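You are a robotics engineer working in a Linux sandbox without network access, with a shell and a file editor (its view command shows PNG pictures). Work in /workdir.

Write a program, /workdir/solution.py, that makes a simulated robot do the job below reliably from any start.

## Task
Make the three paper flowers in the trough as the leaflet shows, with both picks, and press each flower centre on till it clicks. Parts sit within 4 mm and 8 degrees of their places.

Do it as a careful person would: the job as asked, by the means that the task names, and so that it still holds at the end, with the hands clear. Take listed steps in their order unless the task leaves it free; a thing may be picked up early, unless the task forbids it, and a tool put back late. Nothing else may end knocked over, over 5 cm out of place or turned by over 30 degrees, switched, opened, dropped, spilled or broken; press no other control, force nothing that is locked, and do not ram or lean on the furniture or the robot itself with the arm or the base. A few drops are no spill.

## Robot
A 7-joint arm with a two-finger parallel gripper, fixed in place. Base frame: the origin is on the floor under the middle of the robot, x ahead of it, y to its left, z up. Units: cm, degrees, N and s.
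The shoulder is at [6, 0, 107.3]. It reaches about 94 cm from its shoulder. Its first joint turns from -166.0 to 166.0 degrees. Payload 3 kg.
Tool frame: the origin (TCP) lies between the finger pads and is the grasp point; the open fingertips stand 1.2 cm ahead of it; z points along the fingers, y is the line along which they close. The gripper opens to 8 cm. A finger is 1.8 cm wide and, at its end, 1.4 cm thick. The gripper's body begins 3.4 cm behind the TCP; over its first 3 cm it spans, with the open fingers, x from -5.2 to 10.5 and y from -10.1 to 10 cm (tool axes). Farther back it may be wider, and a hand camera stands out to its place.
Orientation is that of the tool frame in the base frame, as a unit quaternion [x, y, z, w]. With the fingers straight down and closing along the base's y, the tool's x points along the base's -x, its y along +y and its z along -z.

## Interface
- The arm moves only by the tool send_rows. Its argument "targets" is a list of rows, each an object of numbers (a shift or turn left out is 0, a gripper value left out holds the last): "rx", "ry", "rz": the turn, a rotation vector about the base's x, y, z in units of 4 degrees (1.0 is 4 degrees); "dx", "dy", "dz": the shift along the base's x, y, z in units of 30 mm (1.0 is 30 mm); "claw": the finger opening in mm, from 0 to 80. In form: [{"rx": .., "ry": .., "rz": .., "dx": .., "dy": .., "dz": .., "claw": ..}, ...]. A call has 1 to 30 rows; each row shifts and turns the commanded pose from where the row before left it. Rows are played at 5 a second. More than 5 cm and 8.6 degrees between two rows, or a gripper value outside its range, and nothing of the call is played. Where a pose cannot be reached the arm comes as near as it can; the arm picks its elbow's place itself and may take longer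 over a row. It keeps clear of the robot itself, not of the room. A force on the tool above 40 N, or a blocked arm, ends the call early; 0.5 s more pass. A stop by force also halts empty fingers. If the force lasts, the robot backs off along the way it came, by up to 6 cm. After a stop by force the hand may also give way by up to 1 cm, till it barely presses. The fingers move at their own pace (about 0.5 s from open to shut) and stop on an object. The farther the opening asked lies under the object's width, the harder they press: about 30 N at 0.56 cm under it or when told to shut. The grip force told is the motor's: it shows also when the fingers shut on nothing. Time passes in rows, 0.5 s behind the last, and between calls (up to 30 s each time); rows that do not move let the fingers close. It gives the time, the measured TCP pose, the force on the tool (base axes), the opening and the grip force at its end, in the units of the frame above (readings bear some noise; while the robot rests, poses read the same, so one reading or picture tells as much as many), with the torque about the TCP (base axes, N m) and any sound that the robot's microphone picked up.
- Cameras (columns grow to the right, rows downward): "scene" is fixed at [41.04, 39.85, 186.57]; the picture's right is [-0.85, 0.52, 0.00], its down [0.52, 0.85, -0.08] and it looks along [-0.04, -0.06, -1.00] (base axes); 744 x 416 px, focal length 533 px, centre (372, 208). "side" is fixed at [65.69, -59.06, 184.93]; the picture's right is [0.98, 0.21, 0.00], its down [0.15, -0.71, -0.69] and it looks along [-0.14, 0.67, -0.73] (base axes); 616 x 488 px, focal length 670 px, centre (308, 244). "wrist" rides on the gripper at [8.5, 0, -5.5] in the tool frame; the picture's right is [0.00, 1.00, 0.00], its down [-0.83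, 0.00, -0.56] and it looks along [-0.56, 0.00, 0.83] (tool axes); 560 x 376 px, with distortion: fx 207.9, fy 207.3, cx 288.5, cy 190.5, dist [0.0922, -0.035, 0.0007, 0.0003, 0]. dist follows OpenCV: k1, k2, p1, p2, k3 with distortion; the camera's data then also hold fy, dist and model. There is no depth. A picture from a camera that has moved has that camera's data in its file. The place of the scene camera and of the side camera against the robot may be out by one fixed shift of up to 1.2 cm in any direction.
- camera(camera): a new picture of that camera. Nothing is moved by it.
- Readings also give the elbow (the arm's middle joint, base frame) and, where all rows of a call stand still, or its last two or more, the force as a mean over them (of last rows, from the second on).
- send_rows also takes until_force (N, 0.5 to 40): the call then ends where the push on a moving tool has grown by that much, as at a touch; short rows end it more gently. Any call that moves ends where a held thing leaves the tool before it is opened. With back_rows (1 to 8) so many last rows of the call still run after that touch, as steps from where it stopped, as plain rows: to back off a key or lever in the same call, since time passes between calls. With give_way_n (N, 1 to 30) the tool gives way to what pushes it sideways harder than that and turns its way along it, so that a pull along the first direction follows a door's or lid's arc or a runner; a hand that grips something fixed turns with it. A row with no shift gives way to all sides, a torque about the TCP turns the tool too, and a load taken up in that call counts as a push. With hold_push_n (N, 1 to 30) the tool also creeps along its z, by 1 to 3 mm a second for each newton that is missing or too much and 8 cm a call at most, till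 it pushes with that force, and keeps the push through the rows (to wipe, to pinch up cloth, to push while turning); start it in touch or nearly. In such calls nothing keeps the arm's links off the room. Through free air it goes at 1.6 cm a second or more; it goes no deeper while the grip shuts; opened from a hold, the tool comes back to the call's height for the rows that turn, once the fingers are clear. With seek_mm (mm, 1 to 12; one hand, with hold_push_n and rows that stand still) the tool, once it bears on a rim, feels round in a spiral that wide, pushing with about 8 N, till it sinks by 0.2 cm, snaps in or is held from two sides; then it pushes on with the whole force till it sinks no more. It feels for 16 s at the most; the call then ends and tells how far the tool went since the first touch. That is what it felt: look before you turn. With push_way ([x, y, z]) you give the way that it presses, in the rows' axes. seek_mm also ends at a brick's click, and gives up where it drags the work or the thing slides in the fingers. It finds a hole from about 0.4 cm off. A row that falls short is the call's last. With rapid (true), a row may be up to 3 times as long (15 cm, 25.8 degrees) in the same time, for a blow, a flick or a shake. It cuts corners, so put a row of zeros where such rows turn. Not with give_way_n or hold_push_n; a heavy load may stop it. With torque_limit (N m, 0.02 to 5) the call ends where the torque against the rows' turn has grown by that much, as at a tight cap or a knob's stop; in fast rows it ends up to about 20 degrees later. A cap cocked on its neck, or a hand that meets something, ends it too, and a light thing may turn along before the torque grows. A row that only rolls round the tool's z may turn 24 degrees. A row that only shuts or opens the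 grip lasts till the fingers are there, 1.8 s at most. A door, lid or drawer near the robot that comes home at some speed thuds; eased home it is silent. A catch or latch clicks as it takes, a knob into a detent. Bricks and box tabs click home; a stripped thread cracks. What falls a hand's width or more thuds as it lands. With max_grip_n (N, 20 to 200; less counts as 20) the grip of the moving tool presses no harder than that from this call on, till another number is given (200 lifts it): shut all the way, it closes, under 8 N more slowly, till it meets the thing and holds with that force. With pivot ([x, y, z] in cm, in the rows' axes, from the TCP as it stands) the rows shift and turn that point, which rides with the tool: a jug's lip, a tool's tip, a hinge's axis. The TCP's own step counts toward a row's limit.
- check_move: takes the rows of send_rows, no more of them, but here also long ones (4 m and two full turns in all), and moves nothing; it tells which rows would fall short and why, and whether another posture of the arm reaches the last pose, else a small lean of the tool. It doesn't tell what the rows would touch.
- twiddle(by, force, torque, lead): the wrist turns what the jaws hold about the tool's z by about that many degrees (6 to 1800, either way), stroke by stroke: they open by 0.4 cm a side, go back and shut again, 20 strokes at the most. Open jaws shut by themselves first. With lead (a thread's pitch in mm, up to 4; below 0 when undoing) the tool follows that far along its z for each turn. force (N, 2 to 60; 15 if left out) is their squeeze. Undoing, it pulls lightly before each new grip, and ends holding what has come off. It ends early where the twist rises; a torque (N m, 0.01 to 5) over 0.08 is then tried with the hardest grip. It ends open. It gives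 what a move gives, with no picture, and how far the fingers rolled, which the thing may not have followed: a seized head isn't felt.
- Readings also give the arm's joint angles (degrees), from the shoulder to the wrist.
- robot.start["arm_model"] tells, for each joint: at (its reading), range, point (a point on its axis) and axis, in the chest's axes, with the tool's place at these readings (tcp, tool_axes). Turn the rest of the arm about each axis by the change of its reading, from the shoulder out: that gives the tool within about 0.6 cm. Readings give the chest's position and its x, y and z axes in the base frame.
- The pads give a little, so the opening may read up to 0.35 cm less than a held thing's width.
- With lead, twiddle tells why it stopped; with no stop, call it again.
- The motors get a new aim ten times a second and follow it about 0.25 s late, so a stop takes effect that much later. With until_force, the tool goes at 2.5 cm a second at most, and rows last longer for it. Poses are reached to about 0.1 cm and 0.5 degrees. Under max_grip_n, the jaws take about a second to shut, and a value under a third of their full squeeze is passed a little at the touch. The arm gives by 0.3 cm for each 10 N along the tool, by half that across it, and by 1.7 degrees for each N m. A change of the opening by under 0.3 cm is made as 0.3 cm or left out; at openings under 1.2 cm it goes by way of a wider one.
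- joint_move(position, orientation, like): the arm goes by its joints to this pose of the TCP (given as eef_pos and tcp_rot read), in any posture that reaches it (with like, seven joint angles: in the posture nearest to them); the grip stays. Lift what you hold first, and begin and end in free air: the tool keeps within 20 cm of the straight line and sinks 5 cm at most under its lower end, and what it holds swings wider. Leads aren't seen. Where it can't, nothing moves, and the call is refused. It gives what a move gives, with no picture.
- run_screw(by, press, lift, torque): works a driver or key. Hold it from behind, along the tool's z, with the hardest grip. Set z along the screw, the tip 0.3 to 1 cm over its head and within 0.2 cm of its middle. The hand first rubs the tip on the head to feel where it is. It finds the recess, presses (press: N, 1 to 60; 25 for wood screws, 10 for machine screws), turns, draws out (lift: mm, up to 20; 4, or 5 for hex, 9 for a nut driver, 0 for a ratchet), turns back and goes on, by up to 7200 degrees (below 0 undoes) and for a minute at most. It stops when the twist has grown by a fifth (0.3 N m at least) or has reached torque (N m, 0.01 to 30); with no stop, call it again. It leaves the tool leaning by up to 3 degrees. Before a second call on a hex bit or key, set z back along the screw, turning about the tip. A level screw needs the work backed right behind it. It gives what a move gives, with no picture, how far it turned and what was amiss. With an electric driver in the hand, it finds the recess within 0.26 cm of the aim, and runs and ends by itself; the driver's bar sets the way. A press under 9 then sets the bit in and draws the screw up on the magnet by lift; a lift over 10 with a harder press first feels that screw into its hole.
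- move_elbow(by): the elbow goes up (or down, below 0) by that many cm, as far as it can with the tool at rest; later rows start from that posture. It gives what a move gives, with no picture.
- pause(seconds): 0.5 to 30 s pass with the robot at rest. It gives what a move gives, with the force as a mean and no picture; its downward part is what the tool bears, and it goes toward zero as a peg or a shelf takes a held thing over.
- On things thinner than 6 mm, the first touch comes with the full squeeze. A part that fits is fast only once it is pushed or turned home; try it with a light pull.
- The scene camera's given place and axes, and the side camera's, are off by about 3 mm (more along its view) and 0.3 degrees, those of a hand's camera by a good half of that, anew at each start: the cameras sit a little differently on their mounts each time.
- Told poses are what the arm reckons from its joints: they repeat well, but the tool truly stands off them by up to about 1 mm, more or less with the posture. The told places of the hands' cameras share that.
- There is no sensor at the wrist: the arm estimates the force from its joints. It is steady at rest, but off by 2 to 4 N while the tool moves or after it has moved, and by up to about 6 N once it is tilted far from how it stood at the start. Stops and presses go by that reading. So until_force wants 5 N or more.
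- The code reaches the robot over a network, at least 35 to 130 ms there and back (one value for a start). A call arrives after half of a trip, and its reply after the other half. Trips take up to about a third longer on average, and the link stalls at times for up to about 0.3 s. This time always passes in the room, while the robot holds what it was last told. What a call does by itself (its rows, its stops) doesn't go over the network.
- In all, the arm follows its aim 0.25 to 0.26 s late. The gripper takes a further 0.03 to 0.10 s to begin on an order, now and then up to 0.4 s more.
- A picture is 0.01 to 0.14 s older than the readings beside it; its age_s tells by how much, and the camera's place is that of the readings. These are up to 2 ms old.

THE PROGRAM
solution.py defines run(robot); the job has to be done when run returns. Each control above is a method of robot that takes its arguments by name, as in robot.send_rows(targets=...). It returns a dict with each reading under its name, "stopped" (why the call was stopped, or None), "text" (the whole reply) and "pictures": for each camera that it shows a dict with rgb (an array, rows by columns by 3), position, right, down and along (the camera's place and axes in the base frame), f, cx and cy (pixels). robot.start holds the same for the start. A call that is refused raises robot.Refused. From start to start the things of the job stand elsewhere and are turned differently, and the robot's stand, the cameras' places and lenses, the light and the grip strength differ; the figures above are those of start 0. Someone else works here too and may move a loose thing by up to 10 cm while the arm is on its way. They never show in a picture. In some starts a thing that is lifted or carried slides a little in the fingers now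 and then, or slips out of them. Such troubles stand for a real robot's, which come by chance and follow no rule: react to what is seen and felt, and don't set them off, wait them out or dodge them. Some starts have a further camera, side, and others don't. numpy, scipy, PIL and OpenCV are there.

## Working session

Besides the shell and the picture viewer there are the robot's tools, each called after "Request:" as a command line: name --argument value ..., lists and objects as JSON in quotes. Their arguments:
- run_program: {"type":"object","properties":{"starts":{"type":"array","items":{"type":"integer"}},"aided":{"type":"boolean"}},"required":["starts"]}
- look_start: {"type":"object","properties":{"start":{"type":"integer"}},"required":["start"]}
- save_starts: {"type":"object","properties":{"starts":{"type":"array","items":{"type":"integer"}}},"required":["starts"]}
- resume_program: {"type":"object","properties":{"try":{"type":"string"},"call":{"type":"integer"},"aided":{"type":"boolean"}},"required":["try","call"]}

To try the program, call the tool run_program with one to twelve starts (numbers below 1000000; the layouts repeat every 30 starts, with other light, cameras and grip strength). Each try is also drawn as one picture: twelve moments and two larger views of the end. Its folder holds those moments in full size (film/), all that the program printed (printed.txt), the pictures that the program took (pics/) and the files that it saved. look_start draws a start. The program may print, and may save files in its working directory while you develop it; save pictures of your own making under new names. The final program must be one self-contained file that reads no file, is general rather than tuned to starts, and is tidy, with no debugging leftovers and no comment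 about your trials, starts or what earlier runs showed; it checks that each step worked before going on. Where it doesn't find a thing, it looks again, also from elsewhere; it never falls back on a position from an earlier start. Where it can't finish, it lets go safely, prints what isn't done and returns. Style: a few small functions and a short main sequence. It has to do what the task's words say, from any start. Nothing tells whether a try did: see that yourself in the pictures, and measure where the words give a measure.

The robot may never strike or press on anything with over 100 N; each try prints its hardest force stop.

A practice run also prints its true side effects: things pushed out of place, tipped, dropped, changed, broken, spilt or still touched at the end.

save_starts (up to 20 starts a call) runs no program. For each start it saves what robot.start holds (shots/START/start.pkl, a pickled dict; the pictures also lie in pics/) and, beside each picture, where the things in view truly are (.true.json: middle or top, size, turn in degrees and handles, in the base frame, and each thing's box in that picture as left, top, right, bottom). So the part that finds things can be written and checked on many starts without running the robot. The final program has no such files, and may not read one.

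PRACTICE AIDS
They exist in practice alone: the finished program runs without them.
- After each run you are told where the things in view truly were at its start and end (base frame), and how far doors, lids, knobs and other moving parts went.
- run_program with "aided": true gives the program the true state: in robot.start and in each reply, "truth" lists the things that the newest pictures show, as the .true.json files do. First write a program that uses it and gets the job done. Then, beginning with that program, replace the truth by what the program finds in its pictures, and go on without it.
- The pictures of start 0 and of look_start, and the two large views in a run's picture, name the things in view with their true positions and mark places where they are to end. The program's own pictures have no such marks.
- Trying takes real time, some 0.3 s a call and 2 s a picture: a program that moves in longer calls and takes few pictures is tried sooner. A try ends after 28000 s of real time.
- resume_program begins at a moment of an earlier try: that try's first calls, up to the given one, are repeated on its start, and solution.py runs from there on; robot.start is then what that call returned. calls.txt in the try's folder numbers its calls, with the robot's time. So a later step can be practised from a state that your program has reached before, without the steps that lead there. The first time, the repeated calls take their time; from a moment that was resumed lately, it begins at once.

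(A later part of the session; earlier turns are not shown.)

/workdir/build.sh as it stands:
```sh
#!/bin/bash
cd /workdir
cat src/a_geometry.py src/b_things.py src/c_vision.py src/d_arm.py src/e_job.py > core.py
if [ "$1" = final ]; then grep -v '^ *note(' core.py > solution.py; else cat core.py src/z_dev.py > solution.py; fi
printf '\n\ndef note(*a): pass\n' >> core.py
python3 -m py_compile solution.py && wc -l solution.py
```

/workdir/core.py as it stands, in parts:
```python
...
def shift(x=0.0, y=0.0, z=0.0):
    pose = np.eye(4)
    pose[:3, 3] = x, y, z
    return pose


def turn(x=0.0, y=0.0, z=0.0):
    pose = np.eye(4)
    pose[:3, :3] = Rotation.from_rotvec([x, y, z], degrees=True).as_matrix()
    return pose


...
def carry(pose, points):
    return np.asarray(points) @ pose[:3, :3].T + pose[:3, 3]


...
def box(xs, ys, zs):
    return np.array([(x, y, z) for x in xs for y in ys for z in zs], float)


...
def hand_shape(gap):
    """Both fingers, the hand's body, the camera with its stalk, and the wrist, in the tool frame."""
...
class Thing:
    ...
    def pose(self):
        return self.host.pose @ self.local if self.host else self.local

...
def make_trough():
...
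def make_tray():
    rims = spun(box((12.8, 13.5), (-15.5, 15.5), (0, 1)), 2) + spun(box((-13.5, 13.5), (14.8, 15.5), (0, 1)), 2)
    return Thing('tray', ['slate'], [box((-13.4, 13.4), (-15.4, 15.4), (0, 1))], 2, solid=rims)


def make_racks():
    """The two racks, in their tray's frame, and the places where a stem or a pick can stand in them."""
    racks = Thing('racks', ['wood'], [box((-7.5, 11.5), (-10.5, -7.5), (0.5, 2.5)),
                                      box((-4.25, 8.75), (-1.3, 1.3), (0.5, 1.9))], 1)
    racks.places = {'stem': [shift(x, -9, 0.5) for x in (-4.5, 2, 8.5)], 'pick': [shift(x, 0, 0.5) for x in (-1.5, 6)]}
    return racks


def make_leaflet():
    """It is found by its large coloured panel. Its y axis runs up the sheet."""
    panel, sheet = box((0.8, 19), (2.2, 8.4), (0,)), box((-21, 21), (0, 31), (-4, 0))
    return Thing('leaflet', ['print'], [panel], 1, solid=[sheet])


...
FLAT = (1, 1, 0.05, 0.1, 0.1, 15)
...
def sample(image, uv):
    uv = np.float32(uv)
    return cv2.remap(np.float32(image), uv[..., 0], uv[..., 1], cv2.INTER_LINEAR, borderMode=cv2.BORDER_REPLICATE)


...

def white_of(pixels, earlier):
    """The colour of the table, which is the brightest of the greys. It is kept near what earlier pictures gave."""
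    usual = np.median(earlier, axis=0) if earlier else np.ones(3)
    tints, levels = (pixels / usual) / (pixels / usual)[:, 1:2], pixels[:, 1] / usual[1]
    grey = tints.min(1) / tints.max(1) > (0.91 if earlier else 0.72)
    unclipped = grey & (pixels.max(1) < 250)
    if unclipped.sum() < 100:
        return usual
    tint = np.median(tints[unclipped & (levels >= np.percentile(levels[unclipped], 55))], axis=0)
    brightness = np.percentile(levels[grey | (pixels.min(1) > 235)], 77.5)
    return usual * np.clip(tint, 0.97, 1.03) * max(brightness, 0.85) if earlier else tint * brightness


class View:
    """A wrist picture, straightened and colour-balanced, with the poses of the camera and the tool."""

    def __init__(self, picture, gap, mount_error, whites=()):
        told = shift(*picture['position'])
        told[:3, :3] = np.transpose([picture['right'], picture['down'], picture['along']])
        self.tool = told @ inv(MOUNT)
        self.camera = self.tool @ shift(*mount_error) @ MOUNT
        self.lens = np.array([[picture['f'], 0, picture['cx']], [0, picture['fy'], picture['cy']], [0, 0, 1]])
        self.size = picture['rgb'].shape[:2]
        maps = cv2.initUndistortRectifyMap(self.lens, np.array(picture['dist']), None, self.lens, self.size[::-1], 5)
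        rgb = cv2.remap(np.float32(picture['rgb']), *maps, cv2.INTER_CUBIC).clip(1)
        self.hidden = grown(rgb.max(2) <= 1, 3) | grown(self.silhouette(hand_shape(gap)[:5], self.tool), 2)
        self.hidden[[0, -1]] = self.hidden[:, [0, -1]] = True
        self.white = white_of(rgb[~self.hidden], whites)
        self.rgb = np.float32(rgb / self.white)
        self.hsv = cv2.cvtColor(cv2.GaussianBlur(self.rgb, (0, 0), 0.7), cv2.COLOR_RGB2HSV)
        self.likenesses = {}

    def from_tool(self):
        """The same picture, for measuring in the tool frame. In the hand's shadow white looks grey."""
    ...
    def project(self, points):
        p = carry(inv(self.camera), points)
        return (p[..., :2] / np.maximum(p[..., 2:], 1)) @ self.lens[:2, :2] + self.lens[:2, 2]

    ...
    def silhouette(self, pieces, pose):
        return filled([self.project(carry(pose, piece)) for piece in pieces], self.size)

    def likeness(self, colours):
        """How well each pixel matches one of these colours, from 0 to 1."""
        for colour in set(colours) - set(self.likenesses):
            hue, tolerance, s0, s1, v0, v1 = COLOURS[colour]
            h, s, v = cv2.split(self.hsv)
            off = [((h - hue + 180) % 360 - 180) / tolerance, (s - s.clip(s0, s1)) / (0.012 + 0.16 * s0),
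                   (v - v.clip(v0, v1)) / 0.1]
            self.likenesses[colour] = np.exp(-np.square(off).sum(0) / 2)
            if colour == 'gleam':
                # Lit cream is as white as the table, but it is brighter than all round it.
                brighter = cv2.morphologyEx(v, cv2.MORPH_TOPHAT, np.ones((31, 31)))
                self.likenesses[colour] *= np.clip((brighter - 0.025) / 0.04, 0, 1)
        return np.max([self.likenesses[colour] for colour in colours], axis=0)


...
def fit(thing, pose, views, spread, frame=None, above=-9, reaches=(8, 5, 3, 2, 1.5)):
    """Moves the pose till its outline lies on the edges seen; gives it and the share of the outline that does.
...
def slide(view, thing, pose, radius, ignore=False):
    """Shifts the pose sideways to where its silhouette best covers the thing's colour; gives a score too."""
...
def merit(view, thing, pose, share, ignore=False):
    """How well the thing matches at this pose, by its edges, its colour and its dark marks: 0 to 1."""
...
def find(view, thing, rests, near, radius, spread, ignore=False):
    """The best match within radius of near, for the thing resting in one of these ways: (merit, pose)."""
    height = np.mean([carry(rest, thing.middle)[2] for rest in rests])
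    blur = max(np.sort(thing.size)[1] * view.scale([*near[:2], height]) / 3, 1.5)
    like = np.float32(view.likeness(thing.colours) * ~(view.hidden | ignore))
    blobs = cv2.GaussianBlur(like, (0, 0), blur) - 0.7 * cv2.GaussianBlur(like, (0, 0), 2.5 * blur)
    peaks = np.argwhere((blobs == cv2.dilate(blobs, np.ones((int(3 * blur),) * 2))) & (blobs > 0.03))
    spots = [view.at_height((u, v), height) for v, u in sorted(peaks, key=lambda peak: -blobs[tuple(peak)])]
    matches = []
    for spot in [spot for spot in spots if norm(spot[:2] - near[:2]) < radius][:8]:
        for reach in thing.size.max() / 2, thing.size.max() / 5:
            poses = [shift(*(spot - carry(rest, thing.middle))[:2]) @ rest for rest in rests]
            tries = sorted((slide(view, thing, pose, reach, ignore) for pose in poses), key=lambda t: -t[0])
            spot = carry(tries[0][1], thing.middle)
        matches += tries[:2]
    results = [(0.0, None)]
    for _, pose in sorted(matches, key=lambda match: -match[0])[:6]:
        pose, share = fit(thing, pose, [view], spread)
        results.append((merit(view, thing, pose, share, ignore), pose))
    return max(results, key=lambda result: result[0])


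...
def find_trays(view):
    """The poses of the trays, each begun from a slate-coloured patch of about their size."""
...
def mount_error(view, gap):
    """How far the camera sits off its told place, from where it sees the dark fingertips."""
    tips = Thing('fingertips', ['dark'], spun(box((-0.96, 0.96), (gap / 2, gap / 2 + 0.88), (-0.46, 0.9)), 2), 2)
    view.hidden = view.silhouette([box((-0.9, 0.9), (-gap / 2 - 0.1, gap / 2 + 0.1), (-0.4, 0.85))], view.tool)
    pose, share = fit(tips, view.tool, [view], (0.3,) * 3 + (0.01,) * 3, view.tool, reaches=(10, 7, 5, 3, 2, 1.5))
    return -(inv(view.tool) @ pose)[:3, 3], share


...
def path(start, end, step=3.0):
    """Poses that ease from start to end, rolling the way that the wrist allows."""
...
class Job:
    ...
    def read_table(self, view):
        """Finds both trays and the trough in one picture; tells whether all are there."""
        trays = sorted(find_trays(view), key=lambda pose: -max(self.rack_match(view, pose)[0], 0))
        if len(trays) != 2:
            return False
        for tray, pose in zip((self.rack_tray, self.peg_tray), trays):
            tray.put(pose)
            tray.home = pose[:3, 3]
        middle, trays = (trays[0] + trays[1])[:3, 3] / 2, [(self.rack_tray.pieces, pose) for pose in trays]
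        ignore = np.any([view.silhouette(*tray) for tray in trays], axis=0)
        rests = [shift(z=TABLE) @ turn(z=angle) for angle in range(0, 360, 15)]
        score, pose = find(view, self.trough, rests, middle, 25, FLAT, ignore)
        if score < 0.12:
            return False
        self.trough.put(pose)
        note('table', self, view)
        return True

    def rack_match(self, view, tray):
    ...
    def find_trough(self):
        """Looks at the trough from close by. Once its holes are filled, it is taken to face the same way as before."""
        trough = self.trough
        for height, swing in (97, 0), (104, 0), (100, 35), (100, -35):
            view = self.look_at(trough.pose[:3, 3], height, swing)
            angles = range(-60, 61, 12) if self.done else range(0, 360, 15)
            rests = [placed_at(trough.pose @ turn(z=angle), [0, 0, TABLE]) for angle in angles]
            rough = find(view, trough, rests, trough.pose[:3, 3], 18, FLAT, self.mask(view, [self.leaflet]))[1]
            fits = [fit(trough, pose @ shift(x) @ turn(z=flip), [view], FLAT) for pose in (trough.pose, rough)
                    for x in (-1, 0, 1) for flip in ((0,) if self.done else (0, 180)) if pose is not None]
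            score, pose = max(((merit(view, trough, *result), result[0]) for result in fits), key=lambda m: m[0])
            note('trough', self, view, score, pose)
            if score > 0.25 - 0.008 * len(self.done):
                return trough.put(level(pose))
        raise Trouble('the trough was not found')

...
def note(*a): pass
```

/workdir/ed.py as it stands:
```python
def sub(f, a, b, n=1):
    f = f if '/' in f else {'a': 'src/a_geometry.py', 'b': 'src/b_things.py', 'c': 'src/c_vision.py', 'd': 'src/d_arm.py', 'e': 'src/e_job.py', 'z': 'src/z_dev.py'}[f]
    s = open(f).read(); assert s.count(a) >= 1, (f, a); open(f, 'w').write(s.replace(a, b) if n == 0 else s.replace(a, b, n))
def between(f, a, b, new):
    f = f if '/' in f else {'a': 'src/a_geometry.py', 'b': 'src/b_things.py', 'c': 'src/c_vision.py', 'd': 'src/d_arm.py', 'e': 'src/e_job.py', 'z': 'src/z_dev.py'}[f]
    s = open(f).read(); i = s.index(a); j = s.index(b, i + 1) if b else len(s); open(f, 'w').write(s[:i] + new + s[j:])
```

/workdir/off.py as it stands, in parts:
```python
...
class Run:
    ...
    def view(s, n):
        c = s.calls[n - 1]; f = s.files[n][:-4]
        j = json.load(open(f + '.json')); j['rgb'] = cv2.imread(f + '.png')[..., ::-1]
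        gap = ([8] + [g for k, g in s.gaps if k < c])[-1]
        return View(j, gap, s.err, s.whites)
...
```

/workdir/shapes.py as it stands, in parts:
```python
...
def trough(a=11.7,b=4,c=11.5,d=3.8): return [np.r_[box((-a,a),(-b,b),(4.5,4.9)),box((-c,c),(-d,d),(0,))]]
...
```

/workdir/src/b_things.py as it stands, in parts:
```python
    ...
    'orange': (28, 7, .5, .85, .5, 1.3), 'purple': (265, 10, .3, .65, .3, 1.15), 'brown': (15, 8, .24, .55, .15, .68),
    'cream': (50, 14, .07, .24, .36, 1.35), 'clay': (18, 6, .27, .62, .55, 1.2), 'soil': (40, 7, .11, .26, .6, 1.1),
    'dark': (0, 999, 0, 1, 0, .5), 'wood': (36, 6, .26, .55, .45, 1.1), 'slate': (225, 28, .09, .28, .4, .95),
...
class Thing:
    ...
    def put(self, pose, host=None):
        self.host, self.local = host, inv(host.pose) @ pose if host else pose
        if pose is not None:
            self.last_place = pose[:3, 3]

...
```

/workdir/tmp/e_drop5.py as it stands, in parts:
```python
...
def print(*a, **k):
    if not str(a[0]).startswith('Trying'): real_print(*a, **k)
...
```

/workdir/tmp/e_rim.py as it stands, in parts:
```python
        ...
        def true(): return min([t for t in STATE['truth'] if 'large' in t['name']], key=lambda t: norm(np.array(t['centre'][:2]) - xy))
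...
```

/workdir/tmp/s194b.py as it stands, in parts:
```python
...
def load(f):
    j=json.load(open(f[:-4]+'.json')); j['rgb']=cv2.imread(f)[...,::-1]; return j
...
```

```bash
cd /workdir && cat > tmp/p70.py <<'E'
import sys; sys.path.insert(0,'.')
from ed import *
s=open('src/c_vision.py').read()
a=s.index('def white_of'); b=s.index('class View')
s=s[:a]+'''def tint_of(pixels):
    return np.median(pixels / pixels[:, 1:2], axis=0)


def white_of(pixels, usual, leeway):
    """The colour of the table, which is the brightest of the greys. Where it is overexposed, the usual tint stays."""
    greyness = (pixels / usual).min(1) / (pixels / usual).max(1)
    greys = pixels[(greyness > 1 - 3 * leeway) | (pixels.min(1) > 235)]
    if len(greys) < 100:
        return usual
    table = greys[greys[:, 1] >= np.percentile(greys[:, 1], 55)]
    tint = np.clip(tint_of(table / usual), 1 - leeway, 1 + leeway) if np.median(table.max(1)) < 247 else 1
    return usual * tint * max(np.median(table[:, 1]) / usual[1], 0.85)


'''+s[b:]
open('src/c_vision.py','w').write(s)
sub('c','''        self.white = white_of(rgb[~self.hidden], whites)
        self.rgb = np.float32(rgb / self.white)
''','''        # The colours are kept near those of earlier pictures. At first, the grey fingertips tell the light's tint.
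        usual = np.median(whites, axis=0) if whites else tint_of(rgb[self.silhouette(hand_shape(gap)[:2], self.tool)])
        self.white = white_of(rgb[~self.hidden], usual, 0.03 if whites else 0.06)
        self.rgb = np.float32(np.minimum(rgb / self.white, 255 / self.white.max()))
''')
E
python3 tmp/p70.py && ./build.sh && cat > tmp/tableeval.py <<'E'
import sys; sys.path.insert(0,'.')
from off import *
import core, os
from multiprocessing import Pool
cv2.setNumThreads(1)
class Fake(Job):
    def __init__(s):
        s.trough, s.leaflet, s.racks = make_trough(), make_leaflet(), make_racks()
        s.rack_tray, s.peg_tray = make_tray(), make_tray()
def one(d):
    s=int(d.split('start')[1])
    T=[t for t in json.load(open(f'shots/{1020+s%30}/pics/000_scene.true.json'))['things'] if 'trough' in t['name']]
    fs=sorted(glob.glob(d+'/pics/*_wrist.png'), key=lambda f: int(f.split('/')[-1].split('_')[0]))
    whites=[]; out=[]; err=np.zeros(3)
    L=open(d+'/log.txt').read()
    n=int(sorted(glob.glob(d+'/d*_table.jpg'))[0].split('/d')[-1][:3]) if glob.glob(d+'/d*_table.jpg') else 10
    for k,f in enumerate(fs[1:n+1]):
        j=json.load(open(f[:-4]+'.json')); j['rgb']=cv2.imread(f)[...,::-1]
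        v=View(j,8,err,whites); whites.append(v.white)
        if k%2==0:
            e,sh=mount_error(v,8); err=err+e*(sh>.5)
        else:
            J=Fake(); ok=J.read_table(v)
            if ok:
                sc=merit(v,J.trough,*fit(J.trough,J.trough.pose,[v],FLAT))
                out.append((round(float(norm(J.trough.pose[:2,3]-T[0]['centre'][:2])),1) if T else '?',round(float(sc),2)))
            else: out.append(len(find_trays(v)))
    return d[5:],n,v.white.round(),out
if __name__=='__main__':
    D=[d for p in sys.argv[1:] for d in sorted(glob.glob(f'runs/{p}*')) if os.path.exists(d+'/pics/004_wrist.png')]
    for r in Pool(2).imap(one,D): print(*r)
E
time python3 tmp/tableeval.py 075 066 060
```

```text
1556 solution.py
075_start1003 6 [264. 255. 240.] [2, 2, (25.1, 0.16)]
075_start1023 2 [207. 204. 209.] [(0.1, 0.59)]
075_start1056 10 [261. 242. 223.] [2, 2, (19.3, 0.16), (20.2, 0.14), (0.0, 0.13)]
075_start1067 2 [259. 240. 217.] [(0.4, 0.37)]
075_start1085 10 [278. 255. 236.] [(22.9, 0.14), (23.5, 0.13), 2, (22.2, 0.16), 2]
075_start1086 2 [268. 255. 246.] [2]
075_start1108 2 [216. 205. 198.] [(0.0, 0.66)]
075_start1109 2 [257. 221. 198.] [(0.2, 0.23)]
075_start1144 2 [240. 223. 208.] [(0.1, 0.15)]
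075_start194 2 [221. 206. 192.] [(0.4, 0.5)]
066_start192 2 [225. 222. 211.] [(0.1, 0.81)]
066_start193 2 [216. 206. 194.] [(0.0, 0.39)]
066_start194 10 [236. 219. 205.] [(0.4, 0.51), (0.5, 0.49), (0.4, 0.53), (0.4, 0.5), (0.5, 0.53)]
066_start195 2 [220. 230. 231.] [(0.2, 0.66)]
066_start196 2 [226. 219. 202.] [(0.1, 0.76)]
066_start197 2 [227. 213. 202.] [(0.1, 0.55)]
066_start198 2 [215. 216. 210.] [(0.1, 0.64)]
066_start199 2 [224. 216. 205.] [(0.1, 0.38)]
066_start200 2 [214. 210. 203.] [(0.0, 0.61)]
066_start201 2 [221. 228. 225.] [(0.3, 0.41)]
066_start202 2 [225. 224. 223.] [(0.3, 0.61)]
066_start203 2 [216. 210. 200.] [(0.3, 0.51)]
060_start183 2 [231. 223. 218.] [(0.2, 0.39)]
060_start186 2 [225. 217. 203.] [(0.1, 0.51)]
060_start213 2 [216. 210. 201.] [(0.2, 0.52)]
060_start216 2 [220. 223. 219.] [(0.1, 0.69)]
060_start243 2 [246. 240. 226.] [(0.1, 0.5)]
060_start246 2 [215. 213. 201.] [(0.1, 0.69)]
060_start273 2 [221. 220. 215.] [(0.1, 0.31)]
060_start276 2 [211. 207. 200.] [(0.1, 0.61)]
real	0m16.451s
user	0m31.361s
sys	0m0.480s
```

```bash
cd /workdir && cat > tmp/s4.py <<'E'
import sys; sys.path.insert(0,'.')
from core import *
import json, glob
np.set_printoptions(suppress=True, precision=2, linewidth=200)
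rows=[]
for s in (1056,1085,1003,1086,1144,1109,1108):
    whites=[]; ims=[]; err=np.zeros(3)
    T=[t for t in json.load(open(f'shots/{1020+s%30}/pics/000_scene.true.json'))['things'] if 'trough' in t['name']][0]
    pose=shift(*T['centre'][:2],75)@turn(z=T['yaw'])
    for k,f in enumerate(sorted(glob.glob(f'runs/075_start{s}/pics/*_wrist.png'))[1:3]):
        j=json.load(open(f[:-4]+'.json')); j['rgb']=cv2.imread(f)[...,::-1]
        v=View(j,8,err,whites); whites.append(v.white)
        if k==0: err=mount_error(v,8)[0]
    tr=make_trough(); p,sh=fit(tr,pose,[v],FLAT)
    top=v.silhouette([box((-10,10),(-2.6,2.6),(4.5,))],p); allm=v.silhouette(tr.pieces,p); side=allm&~v.silhouette([box((-11.4,11.4),(-3.7,3.7),(4.8,))],p)
    spots = v.project(carry(p, [mark.mean(0) for mark in tr.marks]))
    print(s,v.white,'share',round(sh,2),'slide',round(slide(v,tr,p,0)[0],2),'marks',sample(v.hsv[...,2],spots[None]),'soil',np.median(v.hsv[top],0),'clay',np.median(v.hsv[side],0), 'raw',np.median(j['rgb'][top],0))
    u,w=np.int32(v.project(p[:3,3]))
    cr=lambda im: cv2.resize(im[w-70:w+70,u-60:u+60],None,fx=2,fy=2)
    rows.append(np.vstack([cr(np.uint8((v.rgb*220).clip(0,255))[...,::-1]),cr(np.uint8(np.dstack([0*top,v.likeness(['soil']),v.likeness(['clay'])])*255))]))
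cv2.imwrite('tmp/v.png', np.hstack(rows))
E
python3 tmp/s4.py; python3 - <<'E'
import json,numpy as np
D=[]
for s in range(1020,1050):
    T={}
    for cam in ('scene','side','wrist'):
        for t in json.load(open(f'/workdir/shots/{s}/pics/000_{cam}.true.json'))['things']: T[tuple(t['centre'])]=t
    T=list(T.values())
    nine=[t['centre'] for t in T if 'leaf' in t['name'] or 'ring' in t['name']]
    st=[t['centre'] for t in T if 'stem' in t['name']]; pk=[t['centre'] for t in T if 'pick' in t['name']]; tr=[t['centre'] for t in T if 'trough' in t['name']]
    if len(nine)==9 and len(pk)==2 and tr:
        a=np.mean(nine,0)[:2]; b=np.mean(pk,0)[:2]; u=(b-a)/np.linalg.norm(b-a); b=b-2.2*u; m=(a+b)/2; d=np.array(tr[0][:2])-m
        D.append([d@u,d[0]*-u[1]+d[1]*u[0],np.linalg.norm(a-b)])
print(np.round(D,1).T)
E
```

```text
1056 [274.53 254.95 234.92] share 0.85 slide 0.16 marks [[0.61 0.51 0.42 0.79 0.7 ]] soil [58.    0.12  0.93] clay [22.58  0.3   0.82] raw [255. 236. 193.]
1085 [278.24 255.   236.08] share 0.29 slide 0.09 marks [[0.39 0.54 0.62 0.69 0.73]] soil [179.98   0.     0.92] clay [30.8   0.22  0.89] raw [255. 255. 224.]
1003 [264.23 255.   240.05] share 0.42 slide 0.07 marks [[0.65 0.69 0.74 0.79 0.87]] soil [60.99  0.06  0.97] clay [25.92  0.24  0.95] raw [255. 254. 218.]
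1086 [267.63 254.5  245.63] share 0.83 slide 0.17 marks [[0.45 0.37 0.23 0.64 0.64]] soil [51.08  0.13  0.93] clay [23.51  0.29  0.8 ] raw [251. 233. 201.]
1144 [239.67 223.38 208.29] share 0.88 slide 0.21 marks [[0.4  0.38 0.39 0.69 0.76]] soil [51.52  0.12  0.95] clay [22.9   0.33  0.91] raw [227. 208. 174.]
1109 [256.75 221.03 198.26] share 0.91 slide 0.37 marks [[0.59 0.53 0.47 0.73 0.69]] soil [44.69  0.16  0.91] clay [21.07  0.35  0.82] raw [233. 193. 152.]
1108 [215.61 205.14 198.23] share 0.96 slide 0.74 marks [[0.18 0.24 0.35 0.48 0.65]] soil [42.93  0.14  0.94] clay [19.55  0.44  0.67] raw [203. 186. 160.]
[[ 2.1  5.6  2.2  1.   2.7  3.5  3.8  2.8  5.4  8.9  5.2 -0.1  3.2 -0.7
   1.5  1.2  2.1 -3.2  3.5  1.3 -4.2 -4.   9.8  2.6  1.1  0.2  4.3  0.3
   3.   1.7]
 [ 2.2 -0.8  0.1  4.2 -4.1 -4.7 -4.4  2.9 -0.4 -3.3 -3.5  0.1 -4.4 -0.4
   1.4 -1.5 -6.4  2.9 -5.6  2.4  2.   3.3  2.   2.   5.4  3.6  3.6  0.6
  -0.1  1.4]
 [60.2 59.  57.8 55.9 62.  62.4 54.2 59.4 52.1 59.8 58.6 56.4 58.9 55.1
  57.  55.5 59.1 55.  63.1 55.9 58.6 55.7 56.5 61.4 54.9 52.  53.  56.5
  51.9 54.1]]
```

View /workdir/tmp/v.png

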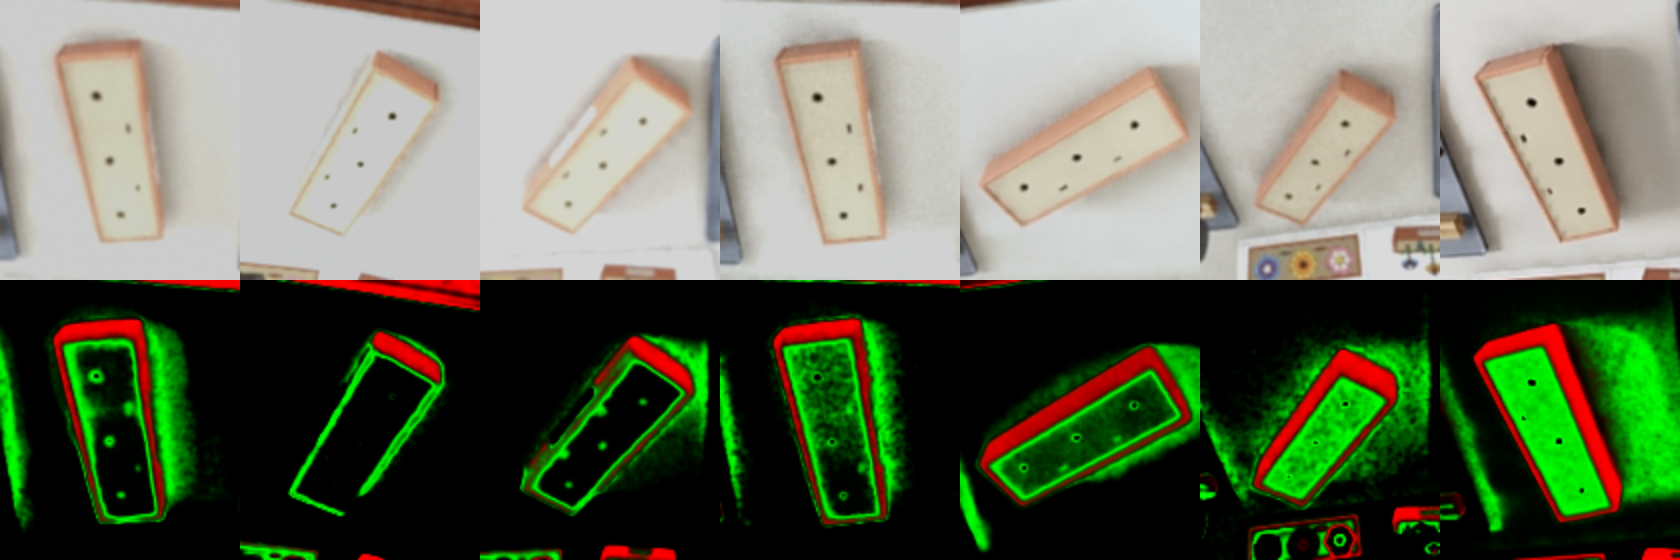

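```bash
cd /workdir && cat > tmp/s5.py <<'E'
import sys; sys.path.insert(0,'.')
from off import *
for n in ('075_start1086','075_start1109','075_start1144','075_start1067','075_start1108'):
    r=Run(n); whites=[]; W=[]
    for k in list(range(1,8))+list(range(8,170,8)):
        v=r.view(k); W.append(v.white)
    W=np.array(W); print(n,W.max(1).round().astype(int)); print('   r',(W[:,0]/W[:,1]).round(2)); print('   b',(W[:,2]/W[:,1]).round(2))
E
python3 tmp/s5.py; grep -h ' trough' runs/075_start{1086,1109,1144,1067}/log.txt | head -8
```

```text
075_start1086 [267 267 266 266 262 267 258 267 267 264 267 245 263 267 267 267 266 264 267 267 267 267 266 267 267 267 264 265]
   r [1.05 1.05 1.05 1.05 1.05 1.05 1.05 1.05 1.05 1.05 1.05 1.02 1.05 1.05 1.05 1.05 1.05 1.05 1.05 1.05 1.05 1.05 1.05 1.05 1.05 1.05 1.05 1.05]
   b [0.97 0.97 0.97 0.97 0.97 0.97 0.97 0.97 0.97 0.97 0.97 0.96 0.97 0.97 0.97 0.97 0.97 0.97 0.97 0.97 0.97 0.97 0.97 0.97 0.97 0.97 0.97 0.97]
075_start1109 [261 258 261 252 225 243 251 250 256 233 242 244 245 238 239 232 234 263 242 265 239 258 267 251 251 252 230 250]
   r [1.17 1.17 1.17 1.17 1.15 1.16 1.17 1.17 1.17 1.14 1.15 1.15 1.15 1.15 1.15 1.15 1.14 1.17 1.15 1.17 1.15 1.17 1.17 1.17 1.17 1.17 1.15 1.17]
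   b [0.89 0.89 0.89 0.89 0.89 0.87 0.89 0.89 0.89 0.9  0.89 0.88 0.89 0.9  0.88 0.88 0.9  0.89 0.88 0.89 0.87 0.89 0.89 0.89 0.89 0.89 0.87 0.89]
075_start1144 [253 236 247 244 238 234 248 213 244 232 247 235 240 235 251 225 248 257 233 234 212 260 218 230 251 267 223 247]
   r [1.05 1.04 1.05 1.05 1.04 1.06 1.05 1.06 1.05 1.05 1.05 1.06 1.04 1.07 1.05 1.06 1.05 1.05 1.05 1.07 1.05 1.05 1.06 1.07 1.05 1.05 1.05 1.05]
   b [0.94 0.94 0.93 0.94 0.94 0.91 0.94 0.91 0.94 0.94 0.94 0.91 0.95 0.91 0.94 0.92 0.94 0.94 0.93 0.91 0.95 0.94 0.91 0.91 0.94 0.94 0.93 0.94]
075_start1067 [251 259 247 253 265 244 239 248 233 244 235 254 235 257 272 233 242 270 242 251 246 207 236 236 257 250 255 251]
   r [1.08 1.08 1.08 1.08 1.08 1.09 1.08 1.08 1.09 1.07 1.09 1.08 1.09 1.08 1.08 1.08 1.08 1.08 1.09 1.08 1.08 1.07 1.08 1.08 1.08 1.08 1.08 1.08]
   b [0.91 0.91 0.91 0.91 0.91 0.9  0.91 0.91 0.9  0.92 0.9  0.91 0.9  0.91 0.91 0.92 0.92 0.91 0.9  0.91 0.91 0.94 0.91 0.91 0.91 0.91 0.91 0.91]
075_start1108 [221 216 216 225 242 254 251 237 212 248 219 226 213 195 242 218 215 232 211 220 199 241 194 222 235 233 241 233]
   r [1.05 1.05 1.04 1.05 1.04 1.05 1.05 1.05 1.07 1.05 1.05 1.05 1.06 1.07 1.05 1.04 1.05 1.05 1.06 1.05 1.07 1.05 1.06 1.05 1.05 1.05 1.05 1.05]
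   b [0.97 0.97 0.97 0.97 0.97 0.97 0.97 0.97 0.94 0.97 0.97 0.96 0.94 0.94 0.95 0.97 0.97 0.95 0.95 0.97 0.94 0.96 0.94 0.97 0.95 0.96 0.96 0.97]
 p4 trough 0.72 [45.7  34.89 74.99] yaw -126.1 tilt 0.0 
 p9 base trough 0.96 [45.86 34.9  75.01] yaw -126.1 tilt 0.0 
 p10 base trough 0.96 [45.85 34.92 75.04] yaw -126.1 tilt 0.2 
 p11 base trough 0.98 [45.76 34.95 74.98] yaw -126.2 tilt 0.1 
 p16 base trough 0.94 [45.82 34.92 75.01] yaw -126.1 tilt 0.1 
 p17 base trough 0.96 [45.81 34.93 75.02] yaw -126.2 tilt 0.1 
 p18 base trough 0.96 [45.8  34.94 75.01] yaw -126.2 tilt 0.1 
 p19 base trough 0.95 [45.8  34.93 75.01] yaw -126.2 tilt 0.1 
```

```bash
cd /workdir && cat > tmp/p71.py <<'E'
import sys; sys.path.insert(0,'.')
from ed import *
sub('b',"'soil': (40, 7, .11, .26, .6, 1.1)","'soil': (45, 11, .1, .26, .6, 1.1)")
sub('c','''        self.likenesses = {}

''','''        # In an overexposed picture, a colour with a clipped channel is less sure.
        self.doubt = 1 + 1.2 * (rgb.max(2) > 248) * (rgb.min(2) < 238) * (self.white.max() > 255)
        self.likenesses = {}

''')
sub('c','''np.exp(-np.square(off).sum(0) / 2)''','''np.exp(-np.square(off / self.doubt).sum(0) / 2)''')
sub('e','''        score, pose = find(view, self.trough, rests, middle, 25, FLAT, ignore)
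        if score < 0.12:
            return False
        self.trough.put(pose)
        note('table', self, view)
        return True
''','''        self.trough.put(find(view, self.trough, rests, middle, 16, FLAT, ignore)[1])
        note('table', self, view) if self.trough.local is not None else 0
        return self.trough.local is not None
''')
E
python3 tmp/p71.py && ./build.sh && python3 tmp/tableeval.py 075 066 060 059 | cut -c1-120
```

```text
1555 solution.py
075_start1003 6 [264. 255. 240.] [(0.1, 0.12), (0.1, 0.14), (0.1, 0.21)]
075_start1023 2 [207. 204. 209.] [(0.1, 0.53)]
075_start1056 10 [261. 242. 223.] [(0.0, 0.26), (0.1, 0.12), (0.0, 0.18), (0.1, 0.36), (0.0, 0.24)]
075_start1067 2 [259. 240. 217.] [(0.4, 0.38)]
075_start1085 10 [278. 255. 236.] [(22.9, 0.14), (24.5, 0.13), (4.0, 0.01), (0.2, 0.16), (23.1, 0.11)]
075_start1086 2 [268. 255. 246.] [(0.3, 0.36)]
075_start1108 2 [216. 205. 198.] [(0.0, 0.66)]
075_start1109 2 [257. 221. 198.] [(0.2, 0.24)]
075_start1144 2 [240. 223. 208.] [(0.1, 0.3)]
075_start194 2 [221. 206. 192.] [(0.4, 0.41)]
066_start192 2 [225. 222. 211.] [(0.1, 0.72)]
066_start193 2 [216. 206. 194.] [(0.0, 0.31)]
066_start194 10 [236. 219. 205.] [(0.4, 0.42), (0.5, 0.4), (0.4, 0.42), (0.4, 0.41), (0.5, 0.43)]
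066_start195 2 [220. 230. 231.] [(0.2, 0.55)]
066_start196 2 [226. 219. 202.] [(0.1, 0.67)]
066_start197 2 [227. 213. 202.] [(0.1, 0.48)]
066_start198 2 [215. 216. 210.] [(0.1, 0.6)]
066_start199 2 [224. 216. 205.] [(0.1, 0.33)]
066_start200 2 [214. 210. 203.] [(0.0, 0.52)]
066_start201 2 [221. 228. 225.] [(0.3, 0.34)]
066_start202 2 [225. 224. 223.] [(0.3, 0.56)]
066_start203 2 [216. 210. 200.] [(0.3, 0.44)]
060_start183 2 [231. 223. 218.] [(0.2, 0.35)]
060_start186 2 [225. 217. 203.] [(0.1, 0.5)]
060_start213 2 [216. 210. 201.] [(0.2, 0.45)]
060_start216 2 [220. 223. 219.] [(0.1, 0.6)]
060_start243 2 [246. 240. 226.] [(0.1, 0.43)]
060_start246 2 [215. 213. 201.] [(0.1, 0.59)]
060_start273 2 [221. 220. 215.] [(0.1, 0.29)]
060_start276 2 [211. 207. 200.] [(0.1, 0.55)]
059_start180 2 [206. 202. 194.] [(0.2, 0.53)]
059_start181 2 [263. 230. 198.] [(0.2, 0.34)]
059_start182 2 [199. 184. 163.] [(0.2, 0.52)]
059_start183 2 [231. 223. 218.] [(0.2, 0.34)]
059_start184 2 [218. 196. 173.] [(0.2, 0.49)]
059_start185 2 [229. 224. 213.] [(0.2, 0.39)]
059_start186 2 [225. 217. 203.] [(0.1, 0.5)]
059_start187 2 [222. 212. 200.] [(0.1, 0.41)]
059_start188 2 [233. 222. 207.] [(0.1, 0.45)]
059_start189 2 [208. 199. 189.] [(0.1, 0.57)]
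059_start190 2 [193. 196. 191.] [(0.1, 0.41)]
059_start191 2 [213. 214. 201.] [(0.3, 0.43)]
```

```bash
cd /workdir && cat > tmp/p72.py <<'E'
import sys; sys.path.insert(0,'.')
from ed import *
sub('b',"'soil': (45, 11, .1, .26, .6, 1.1)","'soil': (45, 8, .11, .26, .6, 1.1)")
sub('c','''        results.append((merit(view, thing, pose, share, ignore), pose))
    return max''','''        if norm((carry(pose, thing.middle) - near)[:2]) < radius + 3:
            results.append((merit(view, thing, pose, share, ignore), pose))
    return max''')
E
python3 tmp/p72.py && ./build.sh && python3 tmp/tableeval.py 075 066 | cut -c1-120; grep -n "def see_base" -A32 src/e_job.py
```

```text
1556 solution.py
075_start1003 6 [264. 255. 240.] [(0.1, 0.13), (0.1, 0.14), (0.1, 0.23)]
075_start1023 2 [207. 204. 209.] [(0.1, 0.5)]
075_start1056 10 [261. 242. 223.] [(0.0, 0.29), (0.1, 0.12), (0.0, 0.21), (0.1, 0.39), (0.0, 0.28)]
075_start1067 2 [259. 240. 217.] [(0.3, 0.43)]
075_start1085 10 [278. 255. 236.] [(1.0, 0.03), (4.3, 0.0), (0.2, 0.08), (0.2, 0.15), (7.6, 0.02)]
075_start1086 2 [268. 255. 246.] [(0.3, 0.39)]
075_start1108 2 [216. 205. 198.] [(0.0, 0.68)]
075_start1109 2 [257. 221. 198.] [(0.2, 0.3)]
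075_start1144 2 [240. 223. 208.] [(0.1, 0.34)]
075_start194 2 [221. 206. 192.] [(0.4, 0.46)]
066_start192 2 [225. 222. 211.] [(0.1, 0.74)]
066_start193 2 [216. 206. 194.] [(0.0, 0.36)]
066_start194 10 [236. 219. 205.] [(0.4, 0.46), (0.5, 0.45), (0.4, 0.48), (0.4, 0.45), (0.5, 0.48)]
066_start195 2 [220. 230. 231.] [(0.2, 0.55)]
066_start196 2 [226. 219. 202.] [(0.1, 0.66)]
066_start197 2 [227. 213. 202.] [(0.1, 0.54)]
066_start198 2 [215. 216. 210.] [(0.1, 0.62)]
066_start199 2 [224. 216. 205.] [(0.1, 0.35)]
066_start200 2 [214. 210. 203.] [(0.0, 0.57)]
066_start201 2 [221. 228. 225.] [(0.3, 0.36)]
066_start202 2 [225. 224. 223.] [(0.3, 0.57)]
066_start203 2 [216. 210. 200.] [(0.3, 0.47)]
523:    def see_base(self, part, views):
524-        """Measures where the trough is, and how the stem that takes the part leans; tells whether both were seen."""
525-        poses = [view.tool @ self.hold if self.held else part.pose for view in views]
526-        views = [view.hiding(view.silhouette(part.pieces, pose)) for view, pose in zip(views, poses)]
527-        covers = [np.any([view.silhouette(p.pieces, p.pose) for p in self.done] + [view.hidden], 0) for view in views]
528-        bare = [view.hiding(cover) for view, cover in zip(views, covers)]
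529-        pose, share = fit_resting(self.trough, raised(self.trough.pose, TABLE - self.trough.pose[2, 3]), bare,
530-                                  (0.3, 0.3, 0.1, 0.1, 0.1, 2), (8, 5, 3, 2) if self.trough.marks else (3, 2))
531-        note('base', self.trough, views[-1], share, pose)
532-        if share < 0.4 or seen_share(bare[-1], self.trough, pose) < 0.3:
533-            return False
534-        self.trough.put(level(pose))
535-        return self.see_stem(part.base, views) if part.base.host else True
536-
537-    def see_stem(self, stem, views):
538-        """Measures how a stem leans in its hole, by its bare end or by its top ring, whichever is clearer."""
539-        upright, worn = self.trough.pose @ stem.seat, [part for part in self.done if part.base is stem]
540-        bare = max([4] + [part.seat[2, 3] + part.size[2] for part in worn]) - 0.2
541-        fits = [fit(stem, upright, views, (0.02, 0.02, 0.01, 1.5, 1.5, 0.01), above=bare, reaches=CLOSE)]
542-        for ring in worn[1:][-1:]:
543-            guide = Thing(ring.name, ring.colours, [carry(ring.local, piece) for piece in ring.pieces], 1)
544-            fits.append(fit(guide, upright, views, (0.02, 0.02, 0.1, 1.5, 1.5, 4), reaches=CLOSE))
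545-        pose, share = max(fits, key=lambda result: result[1])
546-        note('stem', stem, views[-1], share, pose)
547-        stem.put(upright @ turn(*turn_of(inv(upright) @ pose)[:2]), self.trough)
548-        return share > 0.25
549-
550-    def mouth(self, part):
551-        """The part's pose where it begins to go into the trough or onto its stem."""
552-        return placed_at(self.trough.pose @ part.seat, carry(part.base.pose @ part.seat, (0, 0, part.depth)))
553-
554-    def line_up(self, part, release, gap):
555-        """Brings the held part to gap above its place, by looks from the side and from above; gives the way down."""
```

```bash
cd /workdir && cat > tmp/p73.py <<'E'
import sys; sys.path.insert(0,'.')
from ed import *
sub('e','''            score, pose = max(((merit(view, trough, *result), result[0]) for result in fits), key=lambda m: m[0])
            note('trough', self, view, score, pose)
            if score > 0.25 - 0.008 * len(self.done):
''','''            score, pose, share = max(((merit(view, trough, *result), *result) for result in fits), key=lambda m: m[0])
            note('trough', self, view, score, pose)
            note('share', round(share, 2))
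            if score > 0.25 - 0.008 * len(self.done) or share > 0.7:
''')
E
python3 tmp/p73.py && ./build.sh
```

```text
1557 solution.py
```

Request:
run_program --starts '[1056,1085,1003,1086]'

```text
start 1056: the program ran to its end; ended at 2222 s after 1337 calls; force stops 0; side effects: none; picture: runs/076_start1056/film.png
truly, at the start (base frame, cm): flower trough middle [45.9, 35.0, 77.4], turned -126.0 degrees; short stem middle [73.6, 26.2, 79.9], turned -45.0 degrees; leaf pair middle [26.5, 47.8, 76.7], turned -58.0 degrees; large petal ring middle [33.8, 65.9, 76.9], turned -48.0 degrees; small petal ring middle [32.8, 53.5, 76.8], turned -48.0 degrees; long stem middle [78.2, 21.6, 81.4], turned -45.0 degrees; leaf pair middle [20.8, 54.2, 76.7], turned -43.0 degrees; large petal ring middle [28.1, 72.2, 76.9], turned -48.0 degrees; small petal ring middle [27.1, 59.9, 76.8], turned -48.0 degrees; medium stem middle [69.0, 30.8, 80.6], turned -45.0 degrees; leaf pair middle [15.1, 60.5, 76.7], turned -28.0 degrees; large petal ring middle [39.6, 59.5, 76.9], turned -48.0 degrees; small petal ring middle [21.5, 66.1, 76.8], turned -48.0 degrees; heart pick middle [69.7, 17.4, 78.3], turned -45.0 degrees; butterfly pick middle [64.4, 22.7, 78.3], turned -45.0 degrees; flower centre middle [81.4, 14.9, 76.3], turned -170.0 degrees
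truly, at the end (base frame, cm): flower trough middle [45.9, 35.0, 77.4], turned -126.0 degrees; short stem middle [50.8, 40.7, 81.5], turned -22.0 degrees; leaf pair middle [50.8, 40.7, 81.5], turned -106.0 degrees; large petal ring middle [50.8, 40.7, 83.9], turned -127.0 degrees; small petal ring middle [50.7, 40.7, 84.7], turned -70.0 degrees; long stem middle [46.4, 34.7, 83.0], turned -21.0 degrees; leaf pair middle [41.9, 28.7, 81.5], turned -106.0 degrees; large petal ring middle [46.4, 34.7, 86.9], turned -125.0 degrees; small petal ring middle [46.4, 34.7, 87.7], turned -81.0 degrees; medium stem middle [41.9, 28.7, 82.2], turned -40.0 degrees; leaf pair middle [46.3, 34.7, 81.5], turned -105.0 degrees; large petal ring middle [41.9, 28.6, 85.4], turned -126.0 degrees; small petal ring middle [42.0, 28.6, 86.2], turned -53.0 degrees; heart pick middle [46.5, 39.2, 79.9], turned 54.0 degrees; butterfly pick middle [42.0, 33.2, 79.9], turned 53.0 degrees; flower centre middle [50.8, 40.7, 85.9], turned -129.0 degrees
Trying again: the white ring did not go on
Trying again: the white ring did not go on
Trying again: the white ring is not in the hand
Trying again: no room to take the cream centre
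Trying again: no room to take the cream centre
Trying again: no room to take the cream centre
Trying again: no room to take the cream centre
Not done (too many pictures): cream centre
calls 1337 pics 401 cpu 551 done 16

start 1085: the program ran to its end; ended at 912 s after 741 calls; force stops 0; side effects: none; picture: runs/076_start1085/film.png
truly, at the start (base frame, cm): flower trough middle [46.4, 41.6, 77.4], turned 22.0 degrees; short stem middle [77.4, 29.1, 79.9], turned -48.0 degrees; leaf pair middle [25.1, 57.6, 76.7], turned -57.0 degrees; large petal ring middle [32.2, 75.8, 76.9], turned -47.0 degrees; small petal ring middle [31.3, 63.4, 76.8], turned -47.0 degrees; long stem middle [81.8, 24.3, 81.4], turned -48.0 degrees; leaf pair middle [19.3, 63.9, 76.7], turned -42.0 degrees; large petal ring middle [26.4, 82.0, 76.9], turned -47.0 degrees; small petal ring middle [25.6, 69.7, 76.8], turned -47.0 degrees; medium stem middle [73.1, 33.9, 80.6], turned -48.0 degrees; leaf pair middle [13.5, 70.1, 76.7], turned -27.0 degrees; large petal ring middle [38.0, 69.5, 76.9], turned -47.0 degrees; small petal ring middle [19.8, 75.8, 76.8], turned -47.0 degrees; heart pick middle [73.1, 20.5, 78.3], turned -48.0 degrees; butterfly pick middle [68.0, 26.1, 78.3], turned -48.0 degrees; flower centre middle [76.1, 23.4, 76.3], turned 110.0 degrees
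truly, at the end (base frame, cm): flower trough middle [46.4, 41.6, 77.4], turned 22.0 degrees; short stem middle [39.2, 39.3, 81.5], turned -83.0 degrees; leaf pair middle [39.2, 39.3, 81.5], turned -137.0 degrees; large petal ring middle [39.3, 39.3, 83.9], turned -98.0 degrees; small petal ring middle [39.3, 39.3, 84.7], turned -97.0 degrees; long stem middle [46.2, 42.2, 83.0], turned -34.0 degrees; leaf pair middle [46.2, 42.1, 81.5], turned -137.0 degrees; large petal ring middle [46.2, 42.1, 86.9], turned -49.0 degrees; small petal ring middle [46.2, 42.2, 87.7], turned -111.0 degrees; medium stem middle [53.1, 45.0, 82.2], turned -37.0 degrees; leaf pair middle [53.1, 45.0, 81.5], turned -137.0 degrees; large petal ring middle [53.1, 44.9, 85.4], turned -122.0 degrees; small petal ring middle [53.1, 44.9, 86.2], turned -122.0 degrees; heart pick middle [43.7, 38.3, 79.9], turned 22.0 degrees; butterfly pick middle [50.7, 41.2, 79.9], turned 22.0 degrees; flower centre middle [39.2, 39.3, 85.9], turned 134.0 degrees
Trying again: the cream centre is not in the hand
calls 741 pics 180 cpu 84 done 17

start 1003: the program ran to its end; ended at 973 s after 802 calls; force stops 0; side effects: none; picture: runs/076_start1003/film.png
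truly, at the start (base frame, cm): flower trough middle [48.9, 39.6, 77.4], turned 8.0 degrees; short stem middle [77.9, 24.0, 79.9], turned -50.0 degrees; leaf pair middle [31.0, 46.6, 76.7], turned -50.0 degrees; large petal ring middle [35.7, 65.5, 76.9], turned -40.0 degrees; small petal ring middle [36.5, 53.2, 76.8], turned -40.0 degrees; long stem middle [82.1, 19.0, 81.4], turned -50.0 degrees; leaf pair middle [24.5, 52.1, 76.7], turned -35.0 degrees; large petal ring middle [29.2, 71.0, 76.9], turned -40.0 degrees; small petal ring middle [29.9, 58.6, 76.8], turned -40.0 degrees; medium stem middle [73.7, 29.0, 80.6], turned -50.0 degrees; leaf pair middle [18.0, 57.5, 76.7], turned -20.0 degrees; large petal ring middle [42.3, 60.0, 76.9], turned -40.0 degrees; small petal ring middle [23.5, 64.0, 76.8], turned -40.0 degrees; heart pick middle [73.2, 15.6, 78.3], turned -50.0 degrees; butterfly pick middle [68.4, 21.3, 78.3], turned -50.0 degrees; flower centre middle [72.0, 0.8, 76.3], turned 175.0 degrees
truly, at the end (base frame, cm): flower trough middle [48.9, 39.6, 77.4], turned 8.0 degrees; short stem middle [41.4, 39.1, 81.5], turned 37.0 degrees; leaf pair middle [41.4, 39.1, 81.5], turned -148.0 degrees; large petal ring middle [41.4, 39.1, 83.9], turned 8.0 degrees; small petal ring middle [41.5, 39.2, 84.7], turned -172.0 degrees; long stem middle [48.9, 40.2, 83.0], turned 4.0 degrees; leaf pair middle [48.9, 40.2, 81.5], turned -152.0 degrees; large petal ring middle [48.9, 40.2, 86.9], turned -100.0 degrees; small petal ring middle [48.9, 40.2, 87.7], turned -37.0 degrees; medium stem middle [56.3, 41.3, 82.2], turned -70.0 degrees; leaf pair middle [56.2, 41.3, 81.5], turned -150.0 degrees; large petal ring middle [56.2, 41.3, 85.4], turned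 -134.0 degrees; small petal ring middle [56.3, 41.3, 86.2], turned -63.0 degrees; heart pick middle [45.5, 37.1, 79.9], turned 8.0 degrees; butterfly pick middle [52.9, 38.2, 79.9], turned 7.0 degrees; flower centre middle [41.4, 39.1, 85.9], turned -129.0 degrees
calls 802 pics 185 cpu 90 done 17

start 1086: the program ran to its end; ended at 1083 s after 841 calls; force stops 0; side effects: none; picture: runs/076_start1086/film.png
truly, at the start (base frame, cm): flower trough middle [45.9, 35.0, 77.4], turned -126.0 degrees; short stem middle [73.6, 26.2, 79.9], turned -45.0 degrees; leaf pair middle [26.5, 47.8, 76.7], turned -58.0 degrees; large petal ring middle [33.8, 65.9, 76.9], turned -48.0 degrees; small petal ring middle [32.8, 53.5, 76.8], turned -48.0 degrees; long stem middle [78.2, 21.6, 81.4], turned -45.0 degrees; leaf pair middle [20.8, 54.2, 76.7], turned -43.0 degrees; large petal ring middle [28.1, 72.2, 76.9], turned -48.0 degrees; small petal ring middle [27.1, 59.9, 76.8], turned -48.0 degrees; medium stem middle [69.0, 30.8, 80.6], turned -45.0 degrees; leaf pair middle [15.1, 60.5, 76.7], turned -28.0 degrees; large petal ring middle [39.6, 59.5, 76.9], turned -48.0 degrees; small petal ring middle [21.5, 66.1, 76.8], turned -48.0 degrees; heart pick middle [69.7, 17.4, 78.3], turned -45.0 degrees; butterfly pick middle [64.4, 22.7, 78.3], turned -45.0 degrees; flower centre middle [81.4, 14.9, 76.3], turned -170.0 degrees
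truly, at the end (base frame, cm): flower trough middle [45.9, 35.0, 77.4], turned -126.0 degrees; short stem middle [50.8, 40.7, 81.5], turned -25.0 degrees; leaf pair middle [50.8, 40.7, 81.5], turned -107.0 degrees; large petal ring middle [50.8, 40.7, 83.9], turned -128.0 degrees; small petal ring middle [50.8, 40.7, 84.7], turned -68.0 degrees; long stem middle [46.4, 34.7, 83.0], turned -21.0 degrees; leaf pair middle [46.4, 34.7, 81.5], turned -106.0 degrees; large petal ring middle [46.4, 34.7, 86.9], turned -91.0 degrees; small petal ring middle [46.4, 34.7, 87.7], turned -82.0 degrees; medium stem middle [41.9, 28.6, 82.2], turned -36.0 degrees; leaf pair middle [41.9, 28.6, 81.5], turned -108.0 degrees; large petal ring middle [41.8, 28.6, 85.4], turned -126.0 degrees; small petal ring middle [41.9, 28.6, 86.2], turned -54.0 degrees; heart pick middle [46.5, 39.2, 79.9], turned 54.0 degrees; butterfly pick middle [42.0, 33.2, 79.9], turned 54.0 degrees; flower centre middle [50.8, 40.7, 85.9], turned -126.0 degrees
Trying again: the cream centre is no longer where it was
calls 841 pics 214 cpu 116 done 17
```

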